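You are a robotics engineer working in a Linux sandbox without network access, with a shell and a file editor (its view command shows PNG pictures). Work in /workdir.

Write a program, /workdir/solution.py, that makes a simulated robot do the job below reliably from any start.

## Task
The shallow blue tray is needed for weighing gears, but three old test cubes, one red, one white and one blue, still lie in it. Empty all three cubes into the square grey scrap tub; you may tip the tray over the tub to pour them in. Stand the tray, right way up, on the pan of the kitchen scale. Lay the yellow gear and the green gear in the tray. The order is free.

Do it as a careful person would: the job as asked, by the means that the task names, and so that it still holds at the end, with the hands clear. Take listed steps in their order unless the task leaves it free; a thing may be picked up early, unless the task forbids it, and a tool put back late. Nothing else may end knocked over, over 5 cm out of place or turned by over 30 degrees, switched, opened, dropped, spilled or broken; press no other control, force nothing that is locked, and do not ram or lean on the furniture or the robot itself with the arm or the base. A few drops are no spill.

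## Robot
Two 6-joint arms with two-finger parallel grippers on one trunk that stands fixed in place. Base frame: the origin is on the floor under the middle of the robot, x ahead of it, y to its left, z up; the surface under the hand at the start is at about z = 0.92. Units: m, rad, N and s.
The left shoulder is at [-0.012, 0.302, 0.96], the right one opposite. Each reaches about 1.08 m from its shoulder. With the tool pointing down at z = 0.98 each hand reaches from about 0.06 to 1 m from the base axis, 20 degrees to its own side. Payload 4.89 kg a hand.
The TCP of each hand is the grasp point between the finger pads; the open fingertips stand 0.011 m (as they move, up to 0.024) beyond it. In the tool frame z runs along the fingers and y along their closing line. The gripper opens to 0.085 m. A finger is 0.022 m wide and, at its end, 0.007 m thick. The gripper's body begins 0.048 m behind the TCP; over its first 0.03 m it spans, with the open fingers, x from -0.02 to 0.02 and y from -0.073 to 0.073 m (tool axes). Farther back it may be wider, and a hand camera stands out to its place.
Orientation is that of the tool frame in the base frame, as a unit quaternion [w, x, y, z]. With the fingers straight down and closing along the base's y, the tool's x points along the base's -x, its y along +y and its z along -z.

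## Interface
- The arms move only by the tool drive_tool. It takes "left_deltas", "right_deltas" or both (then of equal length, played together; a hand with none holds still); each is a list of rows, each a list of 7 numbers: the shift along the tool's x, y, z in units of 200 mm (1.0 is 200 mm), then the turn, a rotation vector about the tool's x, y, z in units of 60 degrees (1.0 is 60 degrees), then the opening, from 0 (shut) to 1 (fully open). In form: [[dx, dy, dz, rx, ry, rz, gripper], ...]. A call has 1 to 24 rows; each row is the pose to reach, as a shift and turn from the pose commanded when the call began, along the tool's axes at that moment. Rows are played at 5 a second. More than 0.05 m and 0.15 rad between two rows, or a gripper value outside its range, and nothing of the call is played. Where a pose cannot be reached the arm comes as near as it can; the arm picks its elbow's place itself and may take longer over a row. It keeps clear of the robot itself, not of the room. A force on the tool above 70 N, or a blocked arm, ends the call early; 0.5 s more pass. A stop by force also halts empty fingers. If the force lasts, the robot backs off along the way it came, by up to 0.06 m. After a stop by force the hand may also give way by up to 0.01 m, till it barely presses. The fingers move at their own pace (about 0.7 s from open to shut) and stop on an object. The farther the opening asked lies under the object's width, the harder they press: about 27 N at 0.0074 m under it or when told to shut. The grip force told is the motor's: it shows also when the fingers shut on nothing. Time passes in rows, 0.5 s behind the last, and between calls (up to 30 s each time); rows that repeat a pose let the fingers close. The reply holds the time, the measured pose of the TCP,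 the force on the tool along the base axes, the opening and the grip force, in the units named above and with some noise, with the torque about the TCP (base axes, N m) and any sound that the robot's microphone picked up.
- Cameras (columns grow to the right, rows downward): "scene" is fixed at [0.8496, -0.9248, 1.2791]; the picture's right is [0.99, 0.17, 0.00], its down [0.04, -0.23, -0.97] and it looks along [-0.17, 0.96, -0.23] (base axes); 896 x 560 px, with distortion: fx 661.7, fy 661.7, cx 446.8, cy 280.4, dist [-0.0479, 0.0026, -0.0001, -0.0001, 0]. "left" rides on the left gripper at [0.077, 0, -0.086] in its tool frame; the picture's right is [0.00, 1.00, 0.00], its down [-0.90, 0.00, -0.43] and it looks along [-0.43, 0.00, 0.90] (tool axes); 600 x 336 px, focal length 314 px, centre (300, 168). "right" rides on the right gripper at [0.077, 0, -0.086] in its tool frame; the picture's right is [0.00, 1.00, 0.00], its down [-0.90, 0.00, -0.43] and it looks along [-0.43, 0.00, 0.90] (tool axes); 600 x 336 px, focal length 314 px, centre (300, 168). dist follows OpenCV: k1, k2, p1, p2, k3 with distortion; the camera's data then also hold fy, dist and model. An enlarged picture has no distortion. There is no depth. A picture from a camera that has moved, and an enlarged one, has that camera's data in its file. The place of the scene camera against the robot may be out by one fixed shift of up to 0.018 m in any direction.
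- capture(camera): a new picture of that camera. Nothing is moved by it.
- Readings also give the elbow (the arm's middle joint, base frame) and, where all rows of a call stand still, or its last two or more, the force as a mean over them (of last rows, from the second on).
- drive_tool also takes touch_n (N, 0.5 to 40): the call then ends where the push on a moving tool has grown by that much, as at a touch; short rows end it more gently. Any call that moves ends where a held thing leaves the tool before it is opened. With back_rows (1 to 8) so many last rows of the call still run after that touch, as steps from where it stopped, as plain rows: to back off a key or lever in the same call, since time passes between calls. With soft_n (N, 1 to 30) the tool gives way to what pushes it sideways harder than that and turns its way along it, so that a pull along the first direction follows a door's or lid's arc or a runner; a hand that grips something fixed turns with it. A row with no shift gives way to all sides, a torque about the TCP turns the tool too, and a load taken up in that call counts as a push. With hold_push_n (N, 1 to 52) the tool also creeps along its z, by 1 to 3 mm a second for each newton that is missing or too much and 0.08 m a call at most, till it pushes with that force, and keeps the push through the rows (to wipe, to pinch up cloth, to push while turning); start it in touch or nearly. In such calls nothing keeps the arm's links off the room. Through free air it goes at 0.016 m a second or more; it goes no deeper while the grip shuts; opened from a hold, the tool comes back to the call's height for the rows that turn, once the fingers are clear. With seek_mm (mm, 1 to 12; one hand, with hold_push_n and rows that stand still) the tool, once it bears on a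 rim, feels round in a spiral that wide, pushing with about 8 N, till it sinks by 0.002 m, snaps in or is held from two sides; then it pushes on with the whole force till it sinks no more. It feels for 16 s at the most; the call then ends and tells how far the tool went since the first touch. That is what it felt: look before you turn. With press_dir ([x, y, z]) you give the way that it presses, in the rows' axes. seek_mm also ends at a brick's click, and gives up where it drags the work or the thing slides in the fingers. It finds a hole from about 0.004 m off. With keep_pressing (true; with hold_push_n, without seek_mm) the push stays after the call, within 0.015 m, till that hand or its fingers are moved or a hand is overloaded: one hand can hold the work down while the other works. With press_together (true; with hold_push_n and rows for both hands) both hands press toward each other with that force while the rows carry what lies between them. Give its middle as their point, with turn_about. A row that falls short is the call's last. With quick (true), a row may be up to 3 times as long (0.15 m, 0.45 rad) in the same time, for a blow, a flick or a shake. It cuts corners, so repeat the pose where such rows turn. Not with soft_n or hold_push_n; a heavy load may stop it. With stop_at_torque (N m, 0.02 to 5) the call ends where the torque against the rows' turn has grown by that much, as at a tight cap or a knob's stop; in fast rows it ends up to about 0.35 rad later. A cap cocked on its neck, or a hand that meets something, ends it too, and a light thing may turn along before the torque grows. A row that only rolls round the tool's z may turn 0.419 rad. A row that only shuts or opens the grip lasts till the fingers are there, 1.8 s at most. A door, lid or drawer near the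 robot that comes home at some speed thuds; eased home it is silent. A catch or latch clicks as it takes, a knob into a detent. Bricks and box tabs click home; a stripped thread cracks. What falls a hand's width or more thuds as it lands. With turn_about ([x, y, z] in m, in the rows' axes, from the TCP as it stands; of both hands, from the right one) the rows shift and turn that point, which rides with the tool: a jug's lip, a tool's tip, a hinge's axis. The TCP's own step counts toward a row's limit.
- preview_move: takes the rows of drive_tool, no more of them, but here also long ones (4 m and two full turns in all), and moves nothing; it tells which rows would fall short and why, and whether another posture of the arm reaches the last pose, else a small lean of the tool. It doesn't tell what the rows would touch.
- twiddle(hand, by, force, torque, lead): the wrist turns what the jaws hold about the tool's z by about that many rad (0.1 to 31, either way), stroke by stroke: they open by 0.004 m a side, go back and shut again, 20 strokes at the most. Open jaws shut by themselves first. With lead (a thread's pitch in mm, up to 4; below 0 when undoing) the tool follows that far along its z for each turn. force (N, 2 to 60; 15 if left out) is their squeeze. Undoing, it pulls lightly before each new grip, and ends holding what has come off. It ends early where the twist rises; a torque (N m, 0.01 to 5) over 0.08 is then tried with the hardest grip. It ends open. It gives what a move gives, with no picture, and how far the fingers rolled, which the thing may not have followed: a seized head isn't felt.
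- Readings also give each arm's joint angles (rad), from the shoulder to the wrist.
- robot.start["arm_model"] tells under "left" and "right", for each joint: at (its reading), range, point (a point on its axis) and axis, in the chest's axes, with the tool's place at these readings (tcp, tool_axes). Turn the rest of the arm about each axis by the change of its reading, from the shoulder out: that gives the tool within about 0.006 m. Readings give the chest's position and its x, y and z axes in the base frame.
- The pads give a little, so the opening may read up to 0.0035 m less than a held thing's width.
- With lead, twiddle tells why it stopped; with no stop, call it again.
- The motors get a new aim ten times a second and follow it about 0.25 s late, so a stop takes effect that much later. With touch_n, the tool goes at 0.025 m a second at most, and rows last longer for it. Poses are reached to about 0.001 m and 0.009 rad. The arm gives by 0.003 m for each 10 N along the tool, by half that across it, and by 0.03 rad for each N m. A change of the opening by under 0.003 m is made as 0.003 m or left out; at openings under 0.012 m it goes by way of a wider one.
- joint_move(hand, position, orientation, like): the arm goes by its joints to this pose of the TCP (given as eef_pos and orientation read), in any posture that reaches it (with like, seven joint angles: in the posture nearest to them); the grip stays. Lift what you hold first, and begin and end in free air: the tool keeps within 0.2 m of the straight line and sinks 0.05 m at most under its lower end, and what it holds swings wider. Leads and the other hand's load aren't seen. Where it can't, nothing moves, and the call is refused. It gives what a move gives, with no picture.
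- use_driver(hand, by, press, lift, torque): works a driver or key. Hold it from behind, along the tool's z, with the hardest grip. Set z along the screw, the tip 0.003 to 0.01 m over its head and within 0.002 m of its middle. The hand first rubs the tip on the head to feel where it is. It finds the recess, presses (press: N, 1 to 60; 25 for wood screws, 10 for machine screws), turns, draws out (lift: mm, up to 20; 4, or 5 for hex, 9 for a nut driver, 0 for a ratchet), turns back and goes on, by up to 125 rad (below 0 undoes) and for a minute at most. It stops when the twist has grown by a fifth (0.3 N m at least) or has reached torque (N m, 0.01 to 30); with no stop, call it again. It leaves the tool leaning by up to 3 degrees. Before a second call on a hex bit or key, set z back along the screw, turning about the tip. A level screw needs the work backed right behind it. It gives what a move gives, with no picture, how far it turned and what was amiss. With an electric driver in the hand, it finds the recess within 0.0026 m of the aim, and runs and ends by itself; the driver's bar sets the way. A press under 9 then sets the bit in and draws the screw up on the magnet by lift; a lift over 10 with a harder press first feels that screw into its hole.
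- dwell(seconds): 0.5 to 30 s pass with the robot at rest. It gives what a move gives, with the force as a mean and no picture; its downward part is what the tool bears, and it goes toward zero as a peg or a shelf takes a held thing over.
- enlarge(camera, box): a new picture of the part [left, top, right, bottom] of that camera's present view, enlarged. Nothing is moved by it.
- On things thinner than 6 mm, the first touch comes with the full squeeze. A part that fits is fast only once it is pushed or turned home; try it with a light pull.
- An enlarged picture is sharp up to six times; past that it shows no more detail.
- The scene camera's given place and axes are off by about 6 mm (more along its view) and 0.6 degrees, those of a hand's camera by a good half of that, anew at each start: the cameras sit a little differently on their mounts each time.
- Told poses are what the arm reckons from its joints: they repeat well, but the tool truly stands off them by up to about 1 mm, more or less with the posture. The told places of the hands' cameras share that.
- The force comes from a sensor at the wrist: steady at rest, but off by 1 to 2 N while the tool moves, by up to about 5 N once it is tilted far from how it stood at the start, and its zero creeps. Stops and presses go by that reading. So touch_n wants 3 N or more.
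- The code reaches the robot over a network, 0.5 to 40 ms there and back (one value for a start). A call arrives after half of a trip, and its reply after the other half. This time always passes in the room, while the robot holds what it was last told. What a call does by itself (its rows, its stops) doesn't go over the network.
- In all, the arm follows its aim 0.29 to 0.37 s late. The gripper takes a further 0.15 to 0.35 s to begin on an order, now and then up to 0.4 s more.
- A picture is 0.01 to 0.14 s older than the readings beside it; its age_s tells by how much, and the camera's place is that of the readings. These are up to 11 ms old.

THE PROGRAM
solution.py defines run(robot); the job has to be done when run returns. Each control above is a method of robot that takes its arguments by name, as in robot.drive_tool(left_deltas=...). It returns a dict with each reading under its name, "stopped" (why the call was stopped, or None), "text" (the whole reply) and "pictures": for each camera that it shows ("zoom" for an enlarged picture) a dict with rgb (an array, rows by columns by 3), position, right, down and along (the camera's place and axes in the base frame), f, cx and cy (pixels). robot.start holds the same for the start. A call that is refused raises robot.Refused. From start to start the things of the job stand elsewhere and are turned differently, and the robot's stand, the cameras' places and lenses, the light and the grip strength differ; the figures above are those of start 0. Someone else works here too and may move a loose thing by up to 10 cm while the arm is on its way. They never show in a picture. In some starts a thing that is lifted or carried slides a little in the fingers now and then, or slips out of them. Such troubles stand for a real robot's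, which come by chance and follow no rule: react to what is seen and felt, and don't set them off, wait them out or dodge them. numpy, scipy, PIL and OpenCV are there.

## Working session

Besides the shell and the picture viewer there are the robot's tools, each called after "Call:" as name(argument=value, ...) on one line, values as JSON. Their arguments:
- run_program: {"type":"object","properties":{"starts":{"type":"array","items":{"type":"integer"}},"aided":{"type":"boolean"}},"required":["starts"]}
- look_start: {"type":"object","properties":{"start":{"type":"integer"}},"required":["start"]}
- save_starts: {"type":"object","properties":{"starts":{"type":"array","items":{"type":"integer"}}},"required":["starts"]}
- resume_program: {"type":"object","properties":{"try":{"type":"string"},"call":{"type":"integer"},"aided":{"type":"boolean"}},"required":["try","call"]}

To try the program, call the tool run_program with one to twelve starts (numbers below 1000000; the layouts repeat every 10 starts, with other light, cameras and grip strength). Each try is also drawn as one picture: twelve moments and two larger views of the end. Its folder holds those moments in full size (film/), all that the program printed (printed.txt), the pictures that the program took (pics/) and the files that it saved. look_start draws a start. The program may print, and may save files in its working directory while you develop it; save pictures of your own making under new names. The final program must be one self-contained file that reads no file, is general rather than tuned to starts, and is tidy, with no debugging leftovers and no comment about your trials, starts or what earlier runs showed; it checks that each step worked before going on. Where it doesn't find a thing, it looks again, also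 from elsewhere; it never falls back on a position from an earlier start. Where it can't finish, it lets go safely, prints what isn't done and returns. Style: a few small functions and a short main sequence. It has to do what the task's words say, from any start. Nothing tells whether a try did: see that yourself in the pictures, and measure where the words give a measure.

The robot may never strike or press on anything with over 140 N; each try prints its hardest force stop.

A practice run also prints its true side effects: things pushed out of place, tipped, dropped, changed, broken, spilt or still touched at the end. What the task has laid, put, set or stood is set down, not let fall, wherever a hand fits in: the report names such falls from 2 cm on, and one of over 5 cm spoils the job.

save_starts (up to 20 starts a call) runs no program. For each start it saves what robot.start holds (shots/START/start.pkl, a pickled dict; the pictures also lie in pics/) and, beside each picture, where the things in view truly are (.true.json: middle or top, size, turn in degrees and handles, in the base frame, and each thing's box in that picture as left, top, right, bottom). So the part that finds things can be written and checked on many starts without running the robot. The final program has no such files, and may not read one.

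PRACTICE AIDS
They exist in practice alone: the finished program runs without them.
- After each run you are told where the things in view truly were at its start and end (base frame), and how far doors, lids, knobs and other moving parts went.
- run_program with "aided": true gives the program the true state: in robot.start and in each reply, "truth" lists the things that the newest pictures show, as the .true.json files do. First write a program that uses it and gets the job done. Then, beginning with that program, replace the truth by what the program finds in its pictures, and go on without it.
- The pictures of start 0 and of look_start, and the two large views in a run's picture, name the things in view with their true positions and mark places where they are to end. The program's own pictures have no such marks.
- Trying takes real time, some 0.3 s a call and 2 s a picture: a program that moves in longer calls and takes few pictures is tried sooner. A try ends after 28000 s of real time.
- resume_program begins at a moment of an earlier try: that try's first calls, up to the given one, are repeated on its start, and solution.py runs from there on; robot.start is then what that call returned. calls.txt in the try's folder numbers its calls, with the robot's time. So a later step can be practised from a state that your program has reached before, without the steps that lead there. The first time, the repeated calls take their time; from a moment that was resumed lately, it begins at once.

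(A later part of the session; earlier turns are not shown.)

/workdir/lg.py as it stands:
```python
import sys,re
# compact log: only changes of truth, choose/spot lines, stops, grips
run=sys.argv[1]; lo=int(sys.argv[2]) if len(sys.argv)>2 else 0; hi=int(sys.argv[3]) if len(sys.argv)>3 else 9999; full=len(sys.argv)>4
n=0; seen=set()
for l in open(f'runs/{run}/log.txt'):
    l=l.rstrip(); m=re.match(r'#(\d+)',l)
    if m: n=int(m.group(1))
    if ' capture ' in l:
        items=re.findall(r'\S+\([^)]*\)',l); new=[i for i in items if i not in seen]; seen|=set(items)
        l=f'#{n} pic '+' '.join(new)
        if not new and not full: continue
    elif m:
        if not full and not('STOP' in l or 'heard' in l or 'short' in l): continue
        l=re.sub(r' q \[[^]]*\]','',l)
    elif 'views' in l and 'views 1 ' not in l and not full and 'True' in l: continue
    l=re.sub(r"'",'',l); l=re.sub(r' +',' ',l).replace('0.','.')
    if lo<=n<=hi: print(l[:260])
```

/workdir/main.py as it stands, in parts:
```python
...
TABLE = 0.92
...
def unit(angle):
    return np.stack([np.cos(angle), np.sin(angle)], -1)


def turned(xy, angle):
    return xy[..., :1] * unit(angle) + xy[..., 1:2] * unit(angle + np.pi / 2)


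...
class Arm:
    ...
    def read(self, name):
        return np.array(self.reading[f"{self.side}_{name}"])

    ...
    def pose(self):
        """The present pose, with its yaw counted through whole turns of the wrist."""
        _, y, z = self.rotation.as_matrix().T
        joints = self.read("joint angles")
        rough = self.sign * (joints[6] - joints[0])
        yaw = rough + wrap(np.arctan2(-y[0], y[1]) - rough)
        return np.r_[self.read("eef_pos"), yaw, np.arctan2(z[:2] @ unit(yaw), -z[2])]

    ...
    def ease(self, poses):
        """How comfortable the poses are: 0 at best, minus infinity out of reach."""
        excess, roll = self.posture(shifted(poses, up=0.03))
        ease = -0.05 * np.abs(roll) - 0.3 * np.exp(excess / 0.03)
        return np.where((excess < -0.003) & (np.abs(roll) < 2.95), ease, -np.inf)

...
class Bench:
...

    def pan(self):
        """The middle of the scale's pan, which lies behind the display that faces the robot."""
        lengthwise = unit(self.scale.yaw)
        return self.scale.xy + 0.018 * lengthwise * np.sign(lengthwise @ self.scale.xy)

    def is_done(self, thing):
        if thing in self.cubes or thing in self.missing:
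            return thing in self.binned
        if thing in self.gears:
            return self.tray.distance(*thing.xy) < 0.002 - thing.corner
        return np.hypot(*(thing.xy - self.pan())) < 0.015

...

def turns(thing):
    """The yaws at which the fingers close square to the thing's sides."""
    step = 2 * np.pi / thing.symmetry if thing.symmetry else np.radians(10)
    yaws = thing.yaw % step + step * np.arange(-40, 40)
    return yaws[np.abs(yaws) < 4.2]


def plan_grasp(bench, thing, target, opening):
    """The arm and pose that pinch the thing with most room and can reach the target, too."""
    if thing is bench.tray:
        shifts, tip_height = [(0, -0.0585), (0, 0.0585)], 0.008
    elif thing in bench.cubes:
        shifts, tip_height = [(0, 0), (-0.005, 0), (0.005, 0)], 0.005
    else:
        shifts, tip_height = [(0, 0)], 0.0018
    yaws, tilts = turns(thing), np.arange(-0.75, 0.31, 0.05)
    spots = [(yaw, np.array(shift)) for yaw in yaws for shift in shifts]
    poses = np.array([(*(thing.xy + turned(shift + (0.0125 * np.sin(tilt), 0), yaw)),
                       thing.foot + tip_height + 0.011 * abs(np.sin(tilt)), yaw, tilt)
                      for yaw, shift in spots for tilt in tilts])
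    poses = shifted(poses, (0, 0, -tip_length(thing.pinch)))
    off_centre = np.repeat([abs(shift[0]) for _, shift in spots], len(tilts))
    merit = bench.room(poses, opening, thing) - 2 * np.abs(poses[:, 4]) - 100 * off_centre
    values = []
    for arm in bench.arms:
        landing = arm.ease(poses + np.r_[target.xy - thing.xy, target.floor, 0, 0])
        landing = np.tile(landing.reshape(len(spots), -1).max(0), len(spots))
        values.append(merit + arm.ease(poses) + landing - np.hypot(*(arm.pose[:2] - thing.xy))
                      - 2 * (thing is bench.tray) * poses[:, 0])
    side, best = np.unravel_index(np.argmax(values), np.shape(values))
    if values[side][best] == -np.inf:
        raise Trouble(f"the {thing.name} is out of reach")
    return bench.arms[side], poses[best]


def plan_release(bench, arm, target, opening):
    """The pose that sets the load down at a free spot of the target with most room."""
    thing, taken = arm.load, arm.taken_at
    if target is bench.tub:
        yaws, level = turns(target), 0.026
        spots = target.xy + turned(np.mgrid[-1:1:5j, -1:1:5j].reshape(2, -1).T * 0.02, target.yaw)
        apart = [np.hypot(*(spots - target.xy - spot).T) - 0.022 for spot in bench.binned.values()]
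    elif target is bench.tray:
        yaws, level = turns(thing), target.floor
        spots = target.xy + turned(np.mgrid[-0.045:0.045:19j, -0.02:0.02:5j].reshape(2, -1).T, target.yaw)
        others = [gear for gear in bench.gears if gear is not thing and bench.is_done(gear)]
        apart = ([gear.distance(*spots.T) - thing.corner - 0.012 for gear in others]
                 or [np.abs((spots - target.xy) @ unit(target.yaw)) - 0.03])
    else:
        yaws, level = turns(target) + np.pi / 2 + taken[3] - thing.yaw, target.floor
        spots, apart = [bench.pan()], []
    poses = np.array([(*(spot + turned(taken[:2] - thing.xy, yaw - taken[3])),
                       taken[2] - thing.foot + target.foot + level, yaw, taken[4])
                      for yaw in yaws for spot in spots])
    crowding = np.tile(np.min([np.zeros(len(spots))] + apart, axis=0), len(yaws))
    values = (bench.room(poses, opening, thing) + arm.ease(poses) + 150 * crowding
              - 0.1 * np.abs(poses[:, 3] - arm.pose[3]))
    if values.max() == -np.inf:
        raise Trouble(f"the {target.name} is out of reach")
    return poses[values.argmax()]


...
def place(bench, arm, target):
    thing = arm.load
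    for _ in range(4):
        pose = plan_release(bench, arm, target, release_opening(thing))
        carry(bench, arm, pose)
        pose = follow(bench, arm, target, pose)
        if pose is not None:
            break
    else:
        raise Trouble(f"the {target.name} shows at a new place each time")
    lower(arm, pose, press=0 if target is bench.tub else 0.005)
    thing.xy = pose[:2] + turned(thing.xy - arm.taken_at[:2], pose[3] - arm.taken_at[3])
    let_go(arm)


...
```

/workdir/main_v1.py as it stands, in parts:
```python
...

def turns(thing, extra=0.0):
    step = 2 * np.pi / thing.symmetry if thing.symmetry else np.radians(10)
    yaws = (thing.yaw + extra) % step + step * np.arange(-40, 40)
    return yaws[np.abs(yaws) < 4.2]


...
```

Call:
run_program(starts=[0,2], aided=true)

```text
start 0: the program ran to its end; ended at 377 s after 230 calls; force stops 0; side effects: none; picture: runs/006_start0/film.png
truly, at the start (base frame, m): test cube middle [0.565, -0.185, 0.934], turned -90.0 degrees; scrap tub middle [0.503, 0.004, 0.95], turned 157.0 degrees; test cube middle [0.515, -0.23, 0.934], turned -90.0 degrees; test cube middle [0.565, -0.275, 0.934], turned -90.0 degrees; parts tray middle [0.54, -0.23, 0.935], turned -90.0 degrees; kitchen scale pan top [0.808, 0.2, 0.938], turned -88.0 degrees; gear middle [0.875, -0.083, 0.928], turned -19.0 degrees; parts tray top [0.54, -0.23, 0.924], turned -90.0 degrees; gear middle [1.068, -0.216, 0.928], turned 69.0 degrees; support scrap middle [0.492, 0.011, 0.93], turned 169.0 degrees; support scrap middle [0.504, -0.023, 0.93], turned -171.0 degrees; support scrap middle [0.527, 0.015, 0.93], turned 149.0 degrees; sanding block middle [0.72, -0.26, 0.935], turned -5.0 degrees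; kitchen scale tare button middle [0.706, 0.142, 0.939], slid to -0.0 (shut 0.0, open 0.002); hex key middle [0.7, 0.025, 0.922], turned -20.0 degrees; printed block middle [0.73, -0.16, 0.935], turned -96.0 degrees
truly, at the end (base frame, m): test cube middle [0.498, 0.014, 0.946], turned -139.0 degrees; scrap tub middle [0.503, 0.004, 0.95], turned 157.0 degrees; test cube middle [0.518, -0.002, 0.938], turned -117.0 degrees; test cube middle [0.467, -0.004, 0.934], turned -154.0 degrees; parts tray middle [0.808, 0.195, 0.953], turned -89.0 degrees; gear middle [0.808, 0.228, 0.95], turned 0.0 degrees; gear middle [0.816, 0.167, 0.95], turned 39.0 degrees
truly, parts that move: kitchen scale tare button slides from 0 (shut) to 2 (open) mm: -0 at the start, -0 to -0 on the way, -0 at the end; dryer start key slides from 0 (shut) to 2 (open) mm: -0 at the start, -0 to -0 on the way, -0 at the end; filament dryer lid turns from 0 (shut) to 100 (open) degrees: -0 at the start, -0 to -0 on the way, -0 at the end; dryer heat dial turns from -90 (shut) to 90 (open) degrees: -90 at the start, -90 to -90 on the way, -90 at the end
Looking again: the scale is out of reach
Looking again: the tray is not where it was set down

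start 2: the program ran to its end; ended at 332 s after 185 calls; force stops 0; side effects: none; picture: runs/006_start2/film.png
truly, at the start (base frame, m): test cube middle [0.565, -0.135, 0.934], turned -90.0 degrees; scrap tub middle [0.548, 0.014, 0.95], turned -101.0 degrees; test cube middle [0.515, -0.18, 0.934], turned -90.0 degrees; test cube middle [0.565, -0.225, 0.934], turned -90.0 degrees; parts tray middle [0.54, -0.18, 0.935], turned -90.0 degrees; kitchen scale pan top [0.808, 0.25, 0.938], turned -88.0 degrees; gear middle [1.046, -0.169, 0.928], turned 169.0 degrees; parts tray top [0.54, -0.18, 0.924], turned -90.0 degrees; gear middle [0.862, 0.018, 0.928], turned -86.0 degrees; support scrap middle [0.532, 0.035, 0.93], turned -109.0 degrees; kitchen scale tare button middle [0.706, 0.192, 0.939], slid to -0.0 (shut 0.0, open 0.002); support scrap middle [0.574, 0.021, 0.93], turned -69.0 degrees; support scrap middle [0.544, 0.002, 0.93], turned -89.0 degrees; hex key middle [0.7, 0.075, 0.922], turned -20.0 degrees; kitchen scale middle [0.79, 0.25, 0.929], turned -88.0 degrees; desiccant cup middle [0.78, 0.005, 0.958], turned -90.0 degrees
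truly, at the end (base frame, m): test cube middle [0.528, 0.015, 0.946], turned -98.0 degrees; scrap tub middle [0.548, 0.014, 0.95], turned -101.0 degrees; test cube middle [0.554, 0.04, 0.934], turned 4.0 degrees; test cube middle [0.549, 0.007, 0.946], turned -100.0 degrees; parts tray middle [0.805, 0.248, 0.953], turned -89.0 degrees; kitchen scale pan top [0.808, 0.25, 0.938], turned -88.0 degrees; gear middle [0.815, 0.278, 0.95], turned 180.0 degrees; parts tray top [0.805, 0.248, 0.942], turned -89.0 degrees; gear middle [0.8, 0.213, 0.95], turned -46.0 degrees
truly, parts that move: kitchen scale tare button slides from 0 (shut) to 2 (open) mm: -0 at the start, -0 to -0 on the way, -0 at the end; dryer start key slides from 0 (shut) to 2 (open) mm: -0 at the start, -0 to -0 on the way, -0 at the end; filament dryer lid turns from 0 (shut) to 100 (open) degrees: -0 at the start, -0 to -0 on the way, -0 at the end
Looking again: the tray is not where it was set down
```

```bash
cd /workdir; python lg.py 006_start0 | grep -v " pic " | cut -c1-150
```

```text
 calib left [-.0033 .0018 . ] [np.float64(.9534), np.float64(.9456), np.float64(.9457), np.float64(.9575)]
 calib right [-.004 . -. ] [np.float64(.8193), np.float64(.804), np.float64(.8124), np.float64(.8168)]
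 grasp red cube right [ .563 -.187 .954 .025 . ] room -1.34 ease [-.01]
 spot red cube True .97 [ .566 -.186] err [ 1. -1.] views 1 foot .924
 spot red cube True .95 [ .566 -.186] err [ 1. -1.] views 1 foot .924
 release [ .492 .005 .976 -.401 -. ] room -1.29 carry .078
 spot tub True .84 [.504 .002] err [ 1. -2.] views 1 foot .92
 spot tub True .87 [.502 .003] err [-1. -1.] views 1 foot .92
 spot red cube False .84 [.4999 .0008] err views 1 foot .924
 grasp white cube right [ .564 -.276 .954 .025 . ] room -1.19 ease [-.]
 spot white cube True .96 [ .567 -.275] err [ 2. -.] views 1 foot .924
 spot white cube True .96 [ .566 -.276] err [ 1. -1.] views 1 foot .924
 release [ .494 -.015 .976 1.17 -. ] room -1.55 carry .078
 spot tub True .8 [.503 .004] err [. .] views 1 foot .92
#81 t139.7 r rows8 g.00 touch [.494, -.0131, .9856] gap .02 F [-.2, -.8, 2.3] STOP:stopped in row 6 (right hand): the force on the tool changed by as 
 spot tub True .89 [.502 .002] err [-1. -2.] views 1 foot .92
 spot white cube False .17 [.5253 .0656] err views 1 foot .924
 grasp blue cube right [ .517 -.233 .954 -.088 . ] room -.31 ease [-.01]
 spot blue cube True .91 [ .516 -.231] err [ 1. -1.] views 1 foot .924
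 spot blue cube True .88 [ .516 -.231] err [ 1. -1.] views 1 foot .924
 release [ .52 -.006 .976 -.418 -.002] room -1.7 carry .078
 spot tub True .87 [.507 .001] err [ 4. -3.] views 1 foot .92
 spot tub True .88 [.503 .002] err [ . -2.] views 1 foot .92
 spot blue cube False .79 [ .5219 -.0017] err views 1 foot .924
 grasp yellow gear right [ .874 -.084 .944 .349 .05 ] room -.31 ease [-.23]
 spot yellow gear True .97 [ .876 -.083] err [ 1. -.] views 1 foot .92
 spot yellow gear True .96 [ .877 -.083] err [ 2. -.] views 1 foot .92
 release [ .537 -.202 .948 .698 .052] room -.59 carry .1
 spot tray True .88 [ .541 -.227] err [1. 3.] views 1 foot .92
#115 t196.9 r rows12 g.00 touch [.5409, -.1972, .9469] gap .0512 F [.1, -.1, 1.2] STOP:stopped in row 11 (right hand): the force on the tool changed b
 spot tray True .86 [ .539 -.231] err [-1. -1.] views 1 foot .92
 spot yellow gear True .96 [ .541 -.197] err [ . -.] views 1 foot .924
 grasp green gear right [ 1.055 -.218 .946 2.967 -.65 ] room -.64 ease [-.41]
 spot green gear True .87 [ 1.067 -.217] err [-1. -1.] views 1 foot .92
 spot green gear True .85 [ 1.067 -.217] err [-1. -1.] views 1 foot .92
 release [ .545 -.258 .951 2.443 -.653] room -.68 carry .048
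 spot tray True .96 [ .537 -.228] err [-3. 2.] views 1 foot .92
#133 t229.3 r rows12 g.00 touch [.5433, -.2546, .9501] gap .0428 F [-.2, -.9, .9] STOP:stopped in row 12 (right hand): the force on the tool changed b
 spot tray True .88 [ .538 -.229] err [-2. 1.] views 1 foot .92
 spot green gear True .94 [ .549 -.259] err [ 1. -.] views 1 foot .924
 grasp tray right [ .48 -.232 .955 1.577 .25 ] room -.25 ease [-.08]
 spot tray True .88 [ .538 -.233] err [-2. -3.] views 1 foot .92
 spot tray True .85 [ .54 -.225] err [-. 5.] views 1 foot .92
 TROUBLE the scale is out of reach
#149 t253.1 r rows11 g.00 touch [.4825, -.2289, .9557] gap .0027 F [-.2, .5, -.5] STOP:stopped in row 10 (right hand): the force on the tool changed b
 grasp tray left [ .48 -.231 .953 -1.564 . ] room -.28 ease [-.05]
 spot tray True .99 [ .54 -.232] err [-1. -2.] views 1 foot .92
 spot tray True .94 [ .54 -.233] err [-1. -3.] views 1 foot .92
 release [ .748 .196 .97 -1.535 -.001] room -.85 carry .101
 spot scale True .76 [.79 .192] err [-. -8.] views 1 foot .92
#193 t322.1 l rows12 g.00 touch [.7494, .1912, .9704] gap .0027 F [.4, -.8, .6] STOP:stopped in row 11 (left hand): the force on the tool changed by a
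 spot scale True .78 [.79 .197] err [-. -3.] views 1 foot .92
 spot tray False .53 [.8072 .181 ] err views 1 foot .92
 TROUBLE the tray is not where it was set down
```

View /workdir/runs/006_start2/film.png

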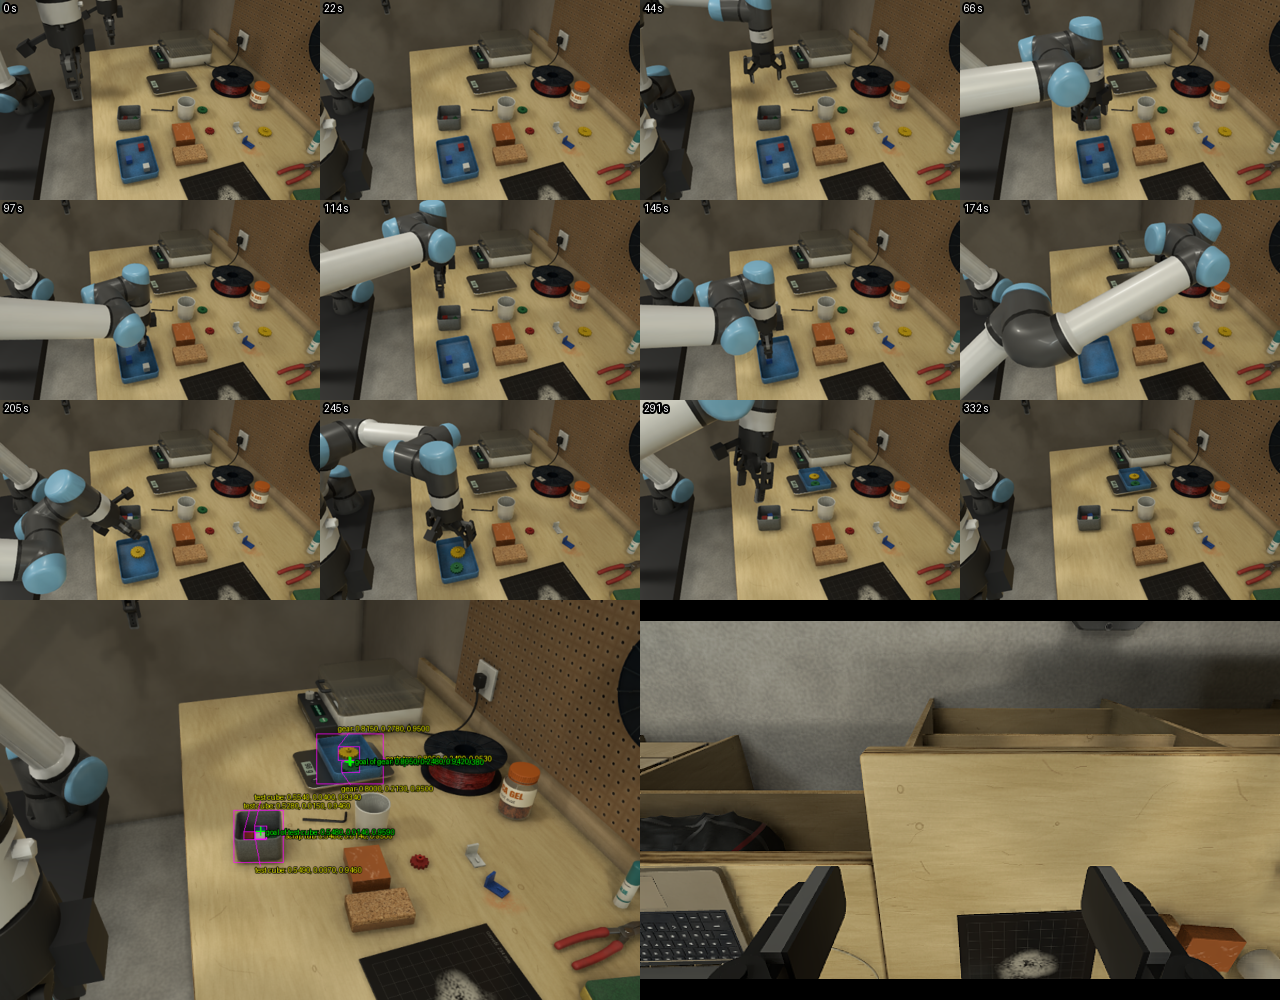

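```bash
cd /workdir; python - <<'E'
s=open('main.py').read()
s=s.replace('''def turns(thing):
    """The yaws at which the fingers close square to the thing's sides."""
    step = 2 * np.pi / thing.symmetry if thing.symmetry else np.radians(10)
    yaws = thing.yaw % step + step * np.arange(-40, 40)
''','''def turns(thing, extra=0.0):
    """The yaws at which the fingers close square to the thing's sides, plus `extra`."""
    step = 2 * np.pi / thing.symmetry if thing.symmetry else np.radians(10)
    yaws = (thing.yaw + extra) % step + step * np.arange(-40, 40)
''')
s=s.replace('''        landing = arm.ease(poses + np.r_[target.xy - thing.xy, target.floor, 0, 0])
        landing = np.tile(landing.reshape(len(spots), -1).max(0), len(spots))
''','''        landing = arm.ease(poses + np.r_[bench.middle(target) - thing.xy, target.floor + 0.01, 0, 0])
        if thing is not bench.tray:
            landing = np.tile(landing.reshape(len(spots), -1).max(0), len(spots))
''')
s=s.replace('''    def pan(self):
        """The middle of the scale's pan, which lies behind the display that faces the robot."""
        lengthwise = unit(self.scale.yaw)
        return self.scale.xy + 0.018 * lengthwise * np.sign(lengthwise @ self.scale.xy)
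''','''    def middle(self, target):
        """Where a target takes things. The scale's pan lies behind a display that faces the robot."""
        lengthwise = unit(target.yaw) * np.sign(unit(target.yaw) @ target.xy)
        return target.xy + (0.018 * lengthwise if target is self.scale else 0)
''')
s=s.replace("self.pan()","self.middle(self.scale)").replace("[bench.pan()]","[bench.middle(target)]")
s=s.replace("turns(target) + np.pi / 2 + taken[3] - thing.yaw,","turns(target, np.pi / 2 + taken[3] - thing.yaw),")
s=s.replace('''    thing.xy = pose[:2] + turned(thing.xy - arm.taken_at[:2], pose[3] - arm.taken_at[3])
''','''    thing.xy = pose[:2] + turned(thing.xy - arm.taken_at[:2], pose[3] - arm.taken_at[3])
    thing.foot = TABLE if target is bench.tub else target.foot + target.floor
''')
open('main.py','w').write(s)
E
cat main.py dbg.py > solution.py; sed -i 's/np.float64//' lg.py
```

```text
(no output)
```

Call:
run_program(starts=[1,3,4,5,6,7,8,9], aided=true)

```text
start 1: the program ran to its end; ended at 537 s after 348 calls; force stops 0; side effects: none; picture: runs/007_start1/film.png
truly, at the start (base frame, m): test cube middle [0.615, -0.135, 0.934], turned -90.0 degrees; scrap tub middle [0.511, 0.1, 0.95], turned 71.0 degrees; test cube middle [0.565, -0.18, 0.934], turned -90.0 degrees; test cube middle [0.615, -0.225, 0.934], turned -90.0 degrees; parts tray middle [0.59, -0.18, 0.935], turned -90.0 degrees; kitchen scale pan top [0.858, 0.25, 0.938], turned -88.0 degrees; gear middle [1.05, -0.297, 0.928], turned -161.0 degrees; parts tray top [0.59, -0.18, 0.924], turned -90.0 degrees; gear middle [1.004, -0.014, 0.928], turned 17.0 degrees; support scrap middle [0.485, 0.097, 0.93], turned 103.0 degrees; support scrap middle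 [0.517, 0.111, 0.93], turned 83.0 degrees; support scrap middle [0.524, 0.076, 0.93], turned 63.0 degrees; sanding block middle [0.77, -0.21, 0.935], turned -5.0 degrees; printed block middle [0.78, -0.11, 0.935], turned -96.0 degrees
truly, at the end (base frame, m): scrap tub middle [0.511, 0.1, 0.95], turned 71.0 degrees; parts tray middle [0.858, 0.248, 0.953], turned -88.0 degrees; kitchen scale pan top [0.858, 0.25, 0.938], turned -88.0 degrees; gear middle [0.869, 0.218, 0.95], turned -161.0 degrees; parts tray top [0.858, 0.248, 0.942], turned -88.0 degrees; gear middle [0.857, 0.277, 0.95], turned 118.0 degrees
truly, parts that move: kitchen scale tare button slides from 0 (shut) to 2 (open) mm: -0 at the start, -0 to -0 on the way, -0 at the end; dryer start key slides from 0 (shut) to 2 (open) mm: -0 at the start, -0 to -0 on the way, -0 at the end; spray bottle trigger turns from 0 (shut) to 20 (open) degrees: -0 at the start, -0 to -0 on the way, -0 at the end; filament dryer lid turns from 0 (shut) to 100 (open) degrees: -0 at the start, -0 to -0 on the way, -0 at the end
Looking again: the white cube shows at a new place each time
Looking again: the white cube shows at a new place each time
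Looking again: the green gear slipped out of the fingers

start 3: the program ran to its end; ended at 411 s after 234 calls; force stops 0; side effects: none; picture: runs/007_start3/film.png
truly, at the start (base frame, m): test cube middle [0.415, -0.085, 0.934], turned -90.0 degrees; scrap tub middle [0.428, 0.162, 0.95], turned 129.0 degrees; test cube middle [0.365, -0.13, 0.934], turned -90.0 degrees; test cube middle [0.415, -0.175, 0.934], turned -90.0 degrees; parts tray middle [0.39, -0.13, 0.935], turned -90.0 degrees; kitchen scale pan top [0.658, 0.301, 0.938], turned -88.0 degrees; gear middle [0.884, -0.239, 0.928], turned 100.0 degrees; parts tray top [0.39, -0.13, 0.924], turned -90.0 degrees; gear middle [0.902, -0.074, 0.928], turned 155.0 degrees; kitchen scale tare button middle [0.556, 0.242, 0.939], slid to -0.0 (shut 0.0, open 0.002); support scrap middle [0.455, 0.16, 0.93], turned 121.0 degrees; hex key middle [0.55, 0.125, 0.922], turned -20.0 degrees; support scrap middle [0.421, 0.173, 0.93], turned 141.0 degrees; desiccant cup middle [0.63, 0.055, 0.958], turned -90.0 degrees; kitchen scale middle [0.64, 0.3, 0.929], turned -88.0 degrees; printed block middle [0.58, -0.06, 0.935], turned -96.0 degrees
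truly, at the end (base frame, m): scrap tub middle [0.428, 0.162, 0.95], turned 129.0 degrees; test cube middle [0.418, 0.179, 0.951], turned -146.0 degrees; test cube middle [0.415, 0.158, 0.934], turned -8.0 degrees; parts tray middle [0.659, 0.3, 0.953], turned -88.0 degrees; kitchen scale pan top [0.658, 0.301, 0.938], turned -88.0 degrees; gear middle [0.661, 0.27, 0.95], turned 132.0 degrees; parts tray top [0.659, 0.3, 0.942], turned -88.0 degrees; gear middle [0.657, 0.335, 0.95], turned -163.0 degrees; dryer start key middle [0.642, 0.487, 0.962], slid to -0.0 (shut 0.0, open 0.002); dryer heat dial middle [0.64, 0.64, 0.969], turned to -90.0 degrees (shut -90.0, open 90.0)
truly, parts that move: kitchen scale tare button slides from 0 (shut) to 2 (open) mm: -0 at the start, -0 to -0 on the way, -0 at the end; dryer start key slides from 0 (shut) to 2 (open) mm: -0 at the start, -0 to -0 on the way, -0 at the end; dryer heat dial turns from -90 (shut) to 90 (open) degrees: -90 at the start, -90 to -90 on the way, -90 at the end; spray bottle trigger turns from 0 (shut) to 20 (open) degrees: -0 at the start, -0 to -0 on the way, -0 at the end; filament dryer lid turns from 0 (shut) to 100 (open) degrees: -0 at the start, -0 to -0 on the way, -0 at the end
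Looking again: the scale is out of reach

start 4: the program ran to its end; ended at 329 s after 188 calls; force stops 0; side effects: none; picture: runs/007_start4/film.png
truly, at the start (base frame, m): test cube middle [0.565, -0.135, 0.934], turned -90.0 degrees; scrap tub middle [0.474, 0.254, 0.95], turned -22.0 degrees; test cube middle [0.515, -0.18, 0.934], turned -90.0 degrees; test cube middle [0.565, -0.225, 0.934], turned -90.0 degrees; parts tray middle [0.54, -0.18, 0.935], turned -90.0 degrees; kitchen scale pan top [0.808, 0.25, 0.938], turned -88.0 degrees; gear middle [0.84, -0.226, 0.928], turned -72.0 degrees; parts tray top [0.54, -0.18, 0.924], turned -90.0 degrees; gear middle [1.041, -0.122, 0.928], turned 74.0 degrees; support scrap middle [0.45, 0.242, 0.93], turned -30.0 degrees; support scrap middle [0.485, 0.247, 0.93], turned -10.0 degrees; support scrap middle [0.472, 0.28, 0.93], turned 10.0 degrees; kitchen scale tare button middle [0.706, 0.192, 0.939], slid to -0.0 (shut 0.0, open 0.002); hex key middle [0.7, 0.075, 0.922], turned -20.0 degrees
truly, at the end (base frame, m): test cube middle [0.463, 0.256, 0.938], turned -88.0 degrees; scrap tub middle [0.474, 0.254, 0.95], turned -22.0 degrees; test cube middle [0.486, 0.281, 0.946], turned -31.0 degrees; test cube middle [0.488, 0.247, 0.946], turned -103.0 degrees; parts tray middle [0.811, 0.247, 0.953], turned -89.0 degrees; kitchen scale pan top [0.808, 0.25, 0.938], turned -88.0 degrees; gear middle [0.812, 0.276, 0.95], turned -53.0 degrees; parts tray top [0.811, 0.247, 0.942], turned -89.0 degrees; gear middle [0.813, 0.214, 0.95], turned 147.0 degrees; support scrap middle [0.472, 0.28, 0.93], turned 10.0 degrees
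truly, parts that move: kitchen scale tare button slides from 0 (shut) to 2 (open) mm: -0 at the start, -0 to -0 on the way, -0 at the end; dryer start key slides from 0 (shut) to 2 (open) mm: -0 at the start, -0 to -0 on the way, -0 at the end; filament dryer lid turns from 0 (shut) to 100 (open) degrees: -0 at the start, -0 to -0 on the way, -0 at the end

start 5: the program ran to its end; ended at 330 s after 187 calls; force stops 0; side effects: none; picture: runs/007_start5/film.png
truly, at the start (base frame, m): test cube middle [0.515, -0.135, 0.934], turned -90.0 degrees; scrap tub middle [0.469, 0.265, 0.95], turned 112.0 degrees; test cube middle [0.465, -0.18, 0.934], turned -90.0 degrees; test cube middle [0.515, -0.225, 0.934], turned -90.0 degrees; parts tray middle [0.49, -0.18, 0.935], turned -90.0 degrees; kitchen scale pan top [0.758, 0.25, 0.938], turned -88.0 degrees; gear middle [1.035, -0.214, 0.928], turned 35.0 degrees; parts tray top [0.49, -0.18, 0.924], turned -90.0 degrees; gear middle [0.958, -0.122, 0.928], turned 161.0 degrees; support scrap middle [0.451, 0.245, 0.93], turned 144.0 degrees; support scrap middle [0.494, 0.255, 0.93], turned 104.0 degrees; support scrap middle [0.466, 0.278, 0.93], turned 124.0 degrees; kitchen scale tare button middle [0.656, 0.192, 0.939], slid to -0.0 (shut 0.0, open 0.002); hex key middle [0.65, 0.075, 0.922], turned -20.0 degrees; sanding block middle [0.67, -0.21, 0.935], turned -5.0 degrees; desiccant cup middle [0.73, 0.005, 0.958], turned -90.0 degrees
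truly, at the end (base frame, m): scrap tub middle [0.469, 0.265, 0.95], turned 112.0 degrees; test cube middle [0.442, 0.271, 0.934], turned -77.0 degrees; test cube middle [0.489, 0.302, 0.934], turned 112.0 degrees; parts tray middle [0.763, 0.251, 0.953], turned -89.0 degrees; kitchen scale pan top [0.758, 0.25, 0.938], turned -88.0 degrees; gear middle [0.77, 0.225, 0.95], turned 20.0 degrees; parts tray top [0.763, 0.251, 0.942], turned -89.0 degrees; gear middle [0.762, 0.283, 0.95], turned -149.0 degrees; support scrap middle [0.461, 0.286, 0.93], turned 125.0 degrees
truly, parts that move: kitchen scale tare button slides from 0 (shut) to 2 (open) mm: -0 at the start, -0 to -0 on the way, -0 at the end; spray bottle trigger turns from 0 (shut) to 20 (open) degrees: -0 at the start, -0 to -0 on the way, -0 at the end; dryer start key slides from 0 (shut) to 2 (open) mm: -0 at the start, -0 to -0 on the way, -0 at the end; filament dryer lid turns from 0 (shut) to 100 (open) degrees: -0 at the start, -0 to -0 on the way, -0 at the end; dryer heat dial turns from -90 (shut) to 90 (open) degrees: -90 at the start, -90 to -90 on the way, -90 at the end

start 6: the program ran to its end; ended at 339 s after 186 calls; force stops 0; side effects: none; picture: runs/007_start6/film.png
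truly, at the start (base frame, m): test cube middle [0.565, -0.135, 0.934], turned -90.0 degrees; scrap tub middle [0.593, 0.277, 0.95], turned -17.0 degrees; test cube middle [0.515, -0.18, 0.934], turned -90.0 degrees; test cube middle [0.565, -0.225, 0.934], turned -90.0 degrees; parts tray middle [0.54, -0.18, 0.935], turned -90.0 degrees; kitchen scale pan top [0.808, 0.251, 0.938], turned -88.0 degrees; gear middle [0.857, -0.216, 0.928], turned 8.0 degrees; parts tray top [0.54, -0.18, 0.924], turned -90.0 degrees; gear middle [0.94, -0.046, 0.928], turned 54.0 degrees; sanding block middle [0.72, -0.21, 0.935], turned -5.0 degrees; support scrap middle [0.605, 0.272, 0.93], turned -5.0 degrees; support scrap middle [0.589, 0.303, 0.93], turned 15.0 degrees
truly, at the end (base frame, m): scrap tub middle [0.593, 0.277, 0.95], turned -17.0 degrees; test cube middle [0.598, 0.275, 0.949], turned -113.0 degrees; parts tray middle [0.81, 0.25, 0.953], turned -89.0 degrees; kitchen scale pan top [0.808, 0.251, 0.938], turned -88.0 degrees; gear middle [0.807, 0.283, 0.95], turned 7.0 degrees; parts tray top [0.81, 0.25, 0.942], turned -89.0 degrees; gear middle [0.813, 0.226, 0.95], turned 56.0 degrees
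truly, parts that move: spray bottle trigger turns from 0 (shut) to 20 (open) degrees: -0 at the start, -0 to -0 on the way, -0 at the end; kitchen scale tare button slides from 0 (shut) to 2 (open) mm: -0 at the start, -0 to -0 on the way, -0 at the end; dryer start key slides from 0 (shut) to 2 (open) mm: -0 at the start, -0 to -0 on the way, -0 at the end; dryer heat dial turns from -90 (shut) to 90 (open) degrees: -90 at the start, -90 to -90 on the way, -90 at the end; filament dryer lid turns from 0 (shut) to 100 (open) degrees: -0 at the start, -0 to -0 on the way, -0 at the end

start 7: the program ran to its end; ended at 337 s after 190 calls; force stops 0; side effects: none; picture: runs/007_start7/film.png
truly, at the start (base frame, m): test cube middle [0.515, -0.135, 0.934], turned -90.0 degrees; scrap tub middle [0.487, 0.124, 0.95], turned -2.0 degrees; test cube middle [0.465, -0.18, 0.934], turned -90.0 degrees; test cube middle [0.515, -0.225, 0.934], turned -90.0 degrees; parts tray middle [0.49, -0.18, 0.935], turned -90.0 degrees; kitchen scale pan top [0.758, 0.251, 0.938], turned -88.0 degrees; gear middle [0.997, -0.177, 0.928], turned -161.0 degrees; parts tray top [0.49, -0.18, 0.924], turned -90.0 degrees; gear middle [0.892, -0.063, 0.928], turned -62.0 degrees; support scrap middle [0.469, 0.105, 0.93], turned -10.0 degrees; support scrap middle [0.476, 0.148, 0.93], turned 30.0 degrees; support scrap middle [0.5, 0.122, 0.93], turned 10.0 degrees; hex key middle [0.65, 0.075, 0.922], turned -20.0 degrees; kitchen scale tare button middle [0.656, 0.192, 0.939], slid to -0.0 (shut 0.0, open 0.002)
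truly, at the end (base frame, m): test cube middle [0.457, 0.127, 0.934], turned 34.0 degrees; scrap tub middle [0.487, 0.124, 0.95], turned -2.0 degrees; test cube middle [0.479, 0.125, 0.943], turned -95.0 degrees; parts tray middle [0.762, 0.252, 0.953], turned -89.0 degrees; kitchen scale pan top [0.758, 0.251, 0.938], turned -88.0 degrees; gear middle [0.76, 0.28, 0.95], turned -147.0 degrees; parts tray top [0.762, 0.252, 0.942], turned -89.0 degrees; gear middle [0.764, 0.215, 0.95], turned -64.0 degrees
truly, parts that move: kitchen scale tare button slides from 0 (shut) to 2 (open) mm: -0 at the start, -0 to -0 on the way, -0 at the end; dryer start key slides from 0 (shut) to 2 (open) mm: -0 at the start, -0 to -0 on the way, -0 at the end; filament dryer lid turns from 0 (shut) to 100 (open) degrees: -0 at the start, -0 to -0 on the way, -0 at the end

start 8: the program ran to its end; ended at 329 s after 183 calls; force stops 0; side effects: none; picture: runs/007_start8/film.png
truly, at the start (base frame, m): test cube middle [0.515, -0.185, 0.934], turned -90.0 degrees; scrap tub middle [0.488, 0.046, 0.95], turned -54.0 degrees; test cube middle [0.465, -0.23, 0.934], turned -90.0 degrees; test cube middle [0.515, -0.275, 0.934], turned -90.0 degrees; parts tray middle [0.49, -0.23, 0.935], turned -90.0 degrees; kitchen scale pan top [0.758, 0.201, 0.938], turned -88.0 degrees; gear middle [1.023, -0.24, 0.928], turned 150.0 degrees; parts tray top [0.49, -0.23, 0.924], turned -90.0 degrees; gear middle [0.831, -0.006, 0.928], turned -163.0 degrees; support scrap middle [0.462, 0.049, 0.93], turned -62.0 degrees; support scrap middle [0.494, 0.034, 0.93], turned -42.0 degrees; support scrap middle [0.501, 0.069, 0.93], turned -22.0 degrees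; kitchen scale tare button middle [0.656, 0.142, 0.939], slid to -0.0 (shut 0.0, open 0.002); sanding block middle [0.67, -0.26, 0.935], turned -5.0 degrees; hex key middle [0.65, 0.025, 0.922], turned -20.0 degrees; printed block middle [0.68, -0.16, 0.935], turned -96.0 degrees
truly, at the end (base frame, m): test cube middle [0.476, 0.053, 0.934], turned 29.0 degrees; scrap tub middle [0.488, 0.046, 0.95], turned -54.0 degrees; test cube middle [0.472, 0.07, 0.952], turned -144.0 degrees; test cube middle [0.504, 0.052, 0.94], turned -47.0 degrees; parts tray middle [0.759, 0.193, 0.953], turned -89.0 degrees; kitchen scale pan top [0.758, 0.201, 0.938], turned -88.0 degrees; gear middle [0.76, 0.164, 0.95], turned 131.0 degrees; parts tray top [0.759, 0.193, 0.942], turned -89.0 degrees; gear middle [0.759, 0.224, 0.95], turned 148.0 degrees
truly, parts that move: kitchen scale tare button slides from 0 (shut) to 2 (open) mm: -0 at the start, -0 to -0 on the way, -0 at the end; dryer start key slides from 0 (shut) to 2 (open) mm: -0 at the start, -0 to -0 on the way, -0 at the end; filament dryer lid turns from 0 (shut) to 100 (open) degrees: -0 at the start, -0 to -0 on the way, -0 at the end; dryer heat dial turns from -90 (shut) to 90 (open) degrees: -90 at the start, -90 to -90 on the way, -90 at the end

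start 9: the program ran to its end; ended at 441 s after 245 calls; force stops 0; side effects: none; picture: runs/007_start9/film.png
truly, at the start (base frame, m): test cube middle [0.515, -0.135, 0.934], turned -90.0 degrees; scrap tub middle [0.407, 0.217, 0.95], turned 58.0 degrees; test cube middle [0.465, -0.18, 0.934], turned -90.0 degrees; test cube middle [0.515, -0.225, 0.934], turned -90.0 degrees; parts tray middle [0.49, -0.18, 0.935], turned -90.0 degrees; kitchen scale pan top [0.758, 0.25, 0.938], turned -88.0 degrees; gear middle [0.834, -0.022, 0.928], turned -38.0 degrees; parts tray top [0.49, -0.18, 0.924], turned -90.0 degrees; gear middle [1.029, -0.134, 0.928], turned 117.0 degrees; support scrap middle [0.414, 0.191, 0.93], turned 50.0 degrees; support scrap middle [0.415, 0.227, 0.93], turned 70.0 degrees; support scrap middle [0.381, 0.22, 0.93], turned 90.0 degrees; sanding block middle [0.67, -0.21, 0.935], turned -5.0 degrees; kitchen scale tare button middle [0.656, 0.192, 0.939], slid to -0.0 (shut 0.0, open 0.002); hex key middle [0.65, 0.075, 0.922], turned -20.0 degrees; printed block middle [0.68, -0.11, 0.935], turned -96.0 degrees
truly, at the end (base frame, m): test cube middle [0.404, 0.206, 0.939], turned -73.0 degrees; scrap tub middle [0.407, 0.217, 0.95], turned 58.0 degrees; test cube middle [0.399, 0.246, 0.934], turned -14.0 degrees; test cube middle [0.422, 0.23, 0.946], turned -34.0 degrees; parts tray middle [0.758, 0.25, 0.953], turned -88.0 degrees; kitchen scale pan top [0.758, 0.25, 0.938], turned -88.0 degrees; gear middle [0.76, 0.222, 0.95], turned -15.0 degrees; parts tray top [0.758, 0.25, 0.942], turned -88.0 degrees; gear middle [0.765, 0.279, 0.95], turned 139.0 degrees; support scrap middle [0.38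, 0.22, 0.93], turned 90.0 degrees
truly, parts that move: kitchen scale tare button slides from 0 (shut) to 2 (open) mm: -0 at the start, -0 to -0 on the way, -0 at the end; dryer start key slides from 0 (shut) to 2 (open) mm: -0 at the start, -0 to -0 on the way, -0 at the end; filament dryer lid turns from 0 (shut) to 100 (open) degrees: -0 at the start, -0 to -0 on the way, -0 at the end
Looking again: the tub shows at a new place each time
```

```bash
cd /workdir; python lg.py 007_start1 | sed 's/np.float64//g' | cut -c1-170 | awk '/white cube/&&!/release/{n++; if(n>14 && n<52) next} {print}' | tail -n +9 | head -80
```

```text
 release [ .523 .095 .976 -.323 . ] room -1.27 carry .078
#61 pic cube(.521,.096,1.009,-109)
 spot tub True .92 [.513 .099] err [ 2. -1.] views 1 foot .92
#68 pic cube(.521,.096,.946,-106)
 spot tub True .91 [.512 .1 ] err [ 1. -.] views 1 foot .92
 spot red cube False .59 [.522 .0727] err views 1 foot .92
 grasp white cube right [ .617 -.226 .954 .025 . ] room -1.42 ease [-.]
 spot white cube True .97 [ .617 -.225] err [ 2. -.] views 1 foot .924
 spot white cube False .45 [ .6165 -.2301] err views 1 foot .924
 spot white cube True .94 [ .617 -.225] err [ 2. -.] views 1 foot .924
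 grasp white cube right [ .617 -.225 .954 -.036 . ] room -1.37 ease [-.01]
 spot white cube True .96 [ .617 -.225] err [2. .] views 1 foot .924
 spot white cube False .49 [ .6166 -.2261] err views 1 foot .924
 spot white cube True .93 [ .618 -.225] err [ 3. -.] views 1 foot .924
 grasp white cube right [ .618 -.225 .954 -.036 . ] room -1.37 ease [-.01]
 spot white cube True .98 [ .617 -.225] err [ 2. -.] views 1 foot .924
 spot white cube False .45 [ .6166 -.2268] err views 1 foot .924
 spot white cube True .92 [ .618 -.225] err [ 3. -.] views 1 foot .924
 grasp white cube right [ .618 -.225 .954 -.088 . ] room -1.39 ease [-.01]
 spot white cube True .98 [ .617 -.225] err [ 2. -.] views 1 foot .924
 release [ .503 .102 .976 -.323 .004] room -1.31 carry .078
#198 pic cube(.504,.103,1.007,-109)
 spot tub True .89 [.512 .1 ] err [ 1. -.] views 1 foot .92
#205 pic cube(.53,.099,.946,-108) cube(.504,.105,.939,-93,TILT38)
 spot tub True .96 [.512 .1 ] err [ 1. -.] views 1 foot .92
 grasp blue cube right [ .566 -.181 .954 -.088 . ] room -.53 ease [-.01]
 spot blue cube True .94 [ .566 -.181] err [ 1. -1.] views 1 foot .924
 spot blue cube True .84 [ .566 -.181] err [ 1. -1.] views 1 foot .924
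 release [ .505 .082 .976 1.222 -.002] room -1.67 carry .078
#215 pic cube(.504,.08,1.008,-20)
 spot tub True .79 [.51 .095] err [-1. -5.] views 1 foot .92
#222 pic cube(.502,.076,.934,-20)
 spot tub True .88 [.512 .1 ] err [ 1. -.] views 1 foot .92
 spot blue cube False .82 [.5045 .0807] err views 1 foot .92
 grasp yellow gear right [ 1.049 -.296 .945 2.618 -.65 ] room -1.84 ease [-.4]
 spot yellow gear True .94 [ 1.049 -.296] err [-1. 1.] views 1 foot .92
 spot yellow gear True .93 [ 1.05 -.296] err [. 1.] views 1 foot .92
 release [ .598 -.211 .949 2.618 -.653] room -.66 carry .052
#232 pic gear.052(.603,-.214,.981,-162,TILT1)
 spot tray True .96 [ .589 -.179] err [-1. 1.] views 1 foot .92
#235 t349.2 r rows12 g.00 touch [.5948, -.2066, .9494] gap .0507 F [.7, 1.0, .0] STOP:stopped in row 11 (right hand): the force on the tool changed by as much as was aske
#239 pic gear.052(.6,-.21,.932,-162)
 spot tray True .97 [ .589 -.179] err [-1. 1.] views 1 foot .92
 spot yellow gear True .92 [ .6 -.209] err [-. 1.] views 1 foot .924
 grasp green gear right [ 1. -.016 .946 -2.269 -.75 ] room -.32 ease [-.35]
 spot green gear True .91 [ 1.004 -.015] err [ . -1.] views 1 foot .92
 spot green gear True .9 [ 1.004 -.016] err [ . -2.] views 1 foot .92
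 release [ .585 -.158 .95 -.698 -.752] room -.76 carry .096
#250 t379.9 r rows20 g.00 [.8307, -.0769, 1.0425] gap .0 F [.0, 1.5, .5] STOP:stopped in row 9 (right hand): the held thing left the tool; the commanded pose is now the m
 TROUBLE the green gear slipped out of the fingers
#254 pic gear.044(.749,-.04,.928,126)
 grasp green gear left [ .748 -.04 .946 -.698 .2 ] room -1.04 ease [-.03]
 spot green gear True .96 [ .75 -.04] err [ 1. -.] views 1 foot .92
 spot green gear True .96 [ .751 -.041] err [ 2. -1.] views 1 foot .92
 release [ .589 -.149 .95 -.873 .201] room -.59 carry .092
#291 pic gear.044(.589,-.149,1.019,116)
 spot tray True .94 [ .59 -.182] err [-. -2.] views 1 foot .92
#294 t448.5 l rows12 g.00 touch [.5889, -.1505, .9503] gap .0423 F [-.1, -.3, 2.3] STOP:stopped in row 12 (left hand): the force on the tool changed by as much as was ask
#298 pic gear.044(.589,-.151,.932,116)
 spot tray True .97 [ .591 -.182] err [ 1. -2.] views 1 foot .92
 spot green gear True .96 [ .589 -.151] err [ . -.] views 1 foot .924
 grasp tray left [ .532 -.182 .953 -1.564 . ] room -.29 ease [-.05]
 spot tray True .94 [ .592 -.18 ] err [ 2. -.] views 1 foot .92
 spot tray True .9 [ .592 -.178] err [2. 2.] views 1 foot .92
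 release [ .802 .248 .971 -1.514 .001] room -.81 carry .096
#308 pic tray(.863,.25,1.031,-87) gear.052(.874,.22,1.028,-160) gear.044(.86,.279,1.028,118)
 spot scale True .9 [.84 .248] err [ . -2.] views 1 foot .92
#311 t48.5 l rows11 g.00 touch [.7999, .2461, .9711] gap .0027 F [-.1, -.3, 1.3] STOP:stopped in row 11 (left hand): the force on the tool changed by as much as was asked
#315 pic tray(.858,.248,.953,-88) gear.052(.869,.218,.95,-161) gear.044(.857,.277,.95,118)
 spot scale True .75 [.841 .25 ] err [1. .] views 1 foot .92
 spot tray True .92 [.859 .249] err [1. 1.] views 1 foot .938
```

```bash
cd /workdir; python lg.py 007_start3 | grep -v " pic " | cut -c1-150 | grep -A6 "grasp tray"; echo; python lg.py 007_start9 | cut -c1-150 | grep -B22 "TROUBLE"
```

```text
 grasp tray right [ .33 -.133 .955 1.56 .2 ] room -.29 ease [-.06]
 spot tray True .98 [ .389 -.132] err [-1. -2.] views 1 foot .92
 spot tray True .98 [ .389 -.122] err [-1. 8.] views 1 foot .92
 release [.597 .295 .973 1.603 .196] room -.64 carry .097
 spot scale True .7 [.64 .314] err [ . 14.] views 1 foot .92
 TROUBLE the scale is out of reach
#153 t282.2 r rows10 g.00 touch [.3314, -.1234, .9552] gap .0029 F [-.2, .5, .3] STOP:stopped in row 10 (right hand): the force on the tool changed by
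 grasp tray left [ .331 -.131 .953 -1.582 . ] room -.36 ease [-.03]
 spot tray True .97 [ .389 -.13 ] err [. 1.] views 1 foot .92
 spot tray True .98 [ .389 -.132] err [ . -1.] views 1 foot .92
 release [ .599 .295 .972 -1.536 . ] room -.76 carry .1
 spot scale True .84 [.64 .299] err [ . -1.] views 1 foot .92
#197 t353.1 l rows12 g.00 touch [.6002, .2971, .9713] gap .0029 F [.7, -.5, 1.4] STOP:stopped in row 11 (left hand): the force on the tool changed by 
 spot scale True .78 [.639 .3 ] err [-1. -.] views 1 foot .92

 spot white cube True .96 [ .515 -.224] err [-. 1.] views 1 foot .924
 release [.417 .233 .976 1.005 .002] room -1.65 carry .078
#78 pic cube(.419,.232,1.007,-32,TILT1)
 spot tub True .68 [.407 .218] err [. 1.] views 1 foot .92
#85 pic cube(.404,.206,.939,-68,TILT78) cube(.418,.228,.946,-39)
 spot tub True .77 [.406 .218] err [-1. 1.] views 1 foot .92
 spot white cube False .56 [.4181 .231 ] err views 1 foot .92
 grasp blue cube right [ .465 -.177 .954 3.167 . ] room -.41 ease [-.15]
 spot blue cube True .98 [ .463 -.179] err [-2. 1.] views 1 foot .924
 spot blue cube True .98 [ .463 -.179] err [-2. 1.] views 1 foot .924
 release [.422 .207 .976 2.576 . ] room -1.59 carry .078
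#95 pic cube(.424,.205,1.008,-122)
 spot tub True .78 [.402 .21 ] err [-5. -7.] views 1 foot .92
 release [.421 .207 .976 2.983 . ] room -1.57 carry .078
#98 pic cube(.424,.207,1.008,-99)
 spot tub True .85 [.405 .216] err [-2. -1.] views 1 foot .92
 release [.422 .205 .976 2.593 . ] room -1.61 carry .078
#101 pic cube(.425,.204,1.008,-121)
 spot tub True .78 [.401 .21 ] err [-6. -7.] views 1 foot .92
 release [.421 .208 .976 3.036 . ] room -1.58 carry .078
#104 pic cube(.424,.207,1.008,-96)
 spot tub True .85 [.405 .216] err [-2. -1.] views 1 foot .92
 TROUBLE the tub shows at a new place each time
```

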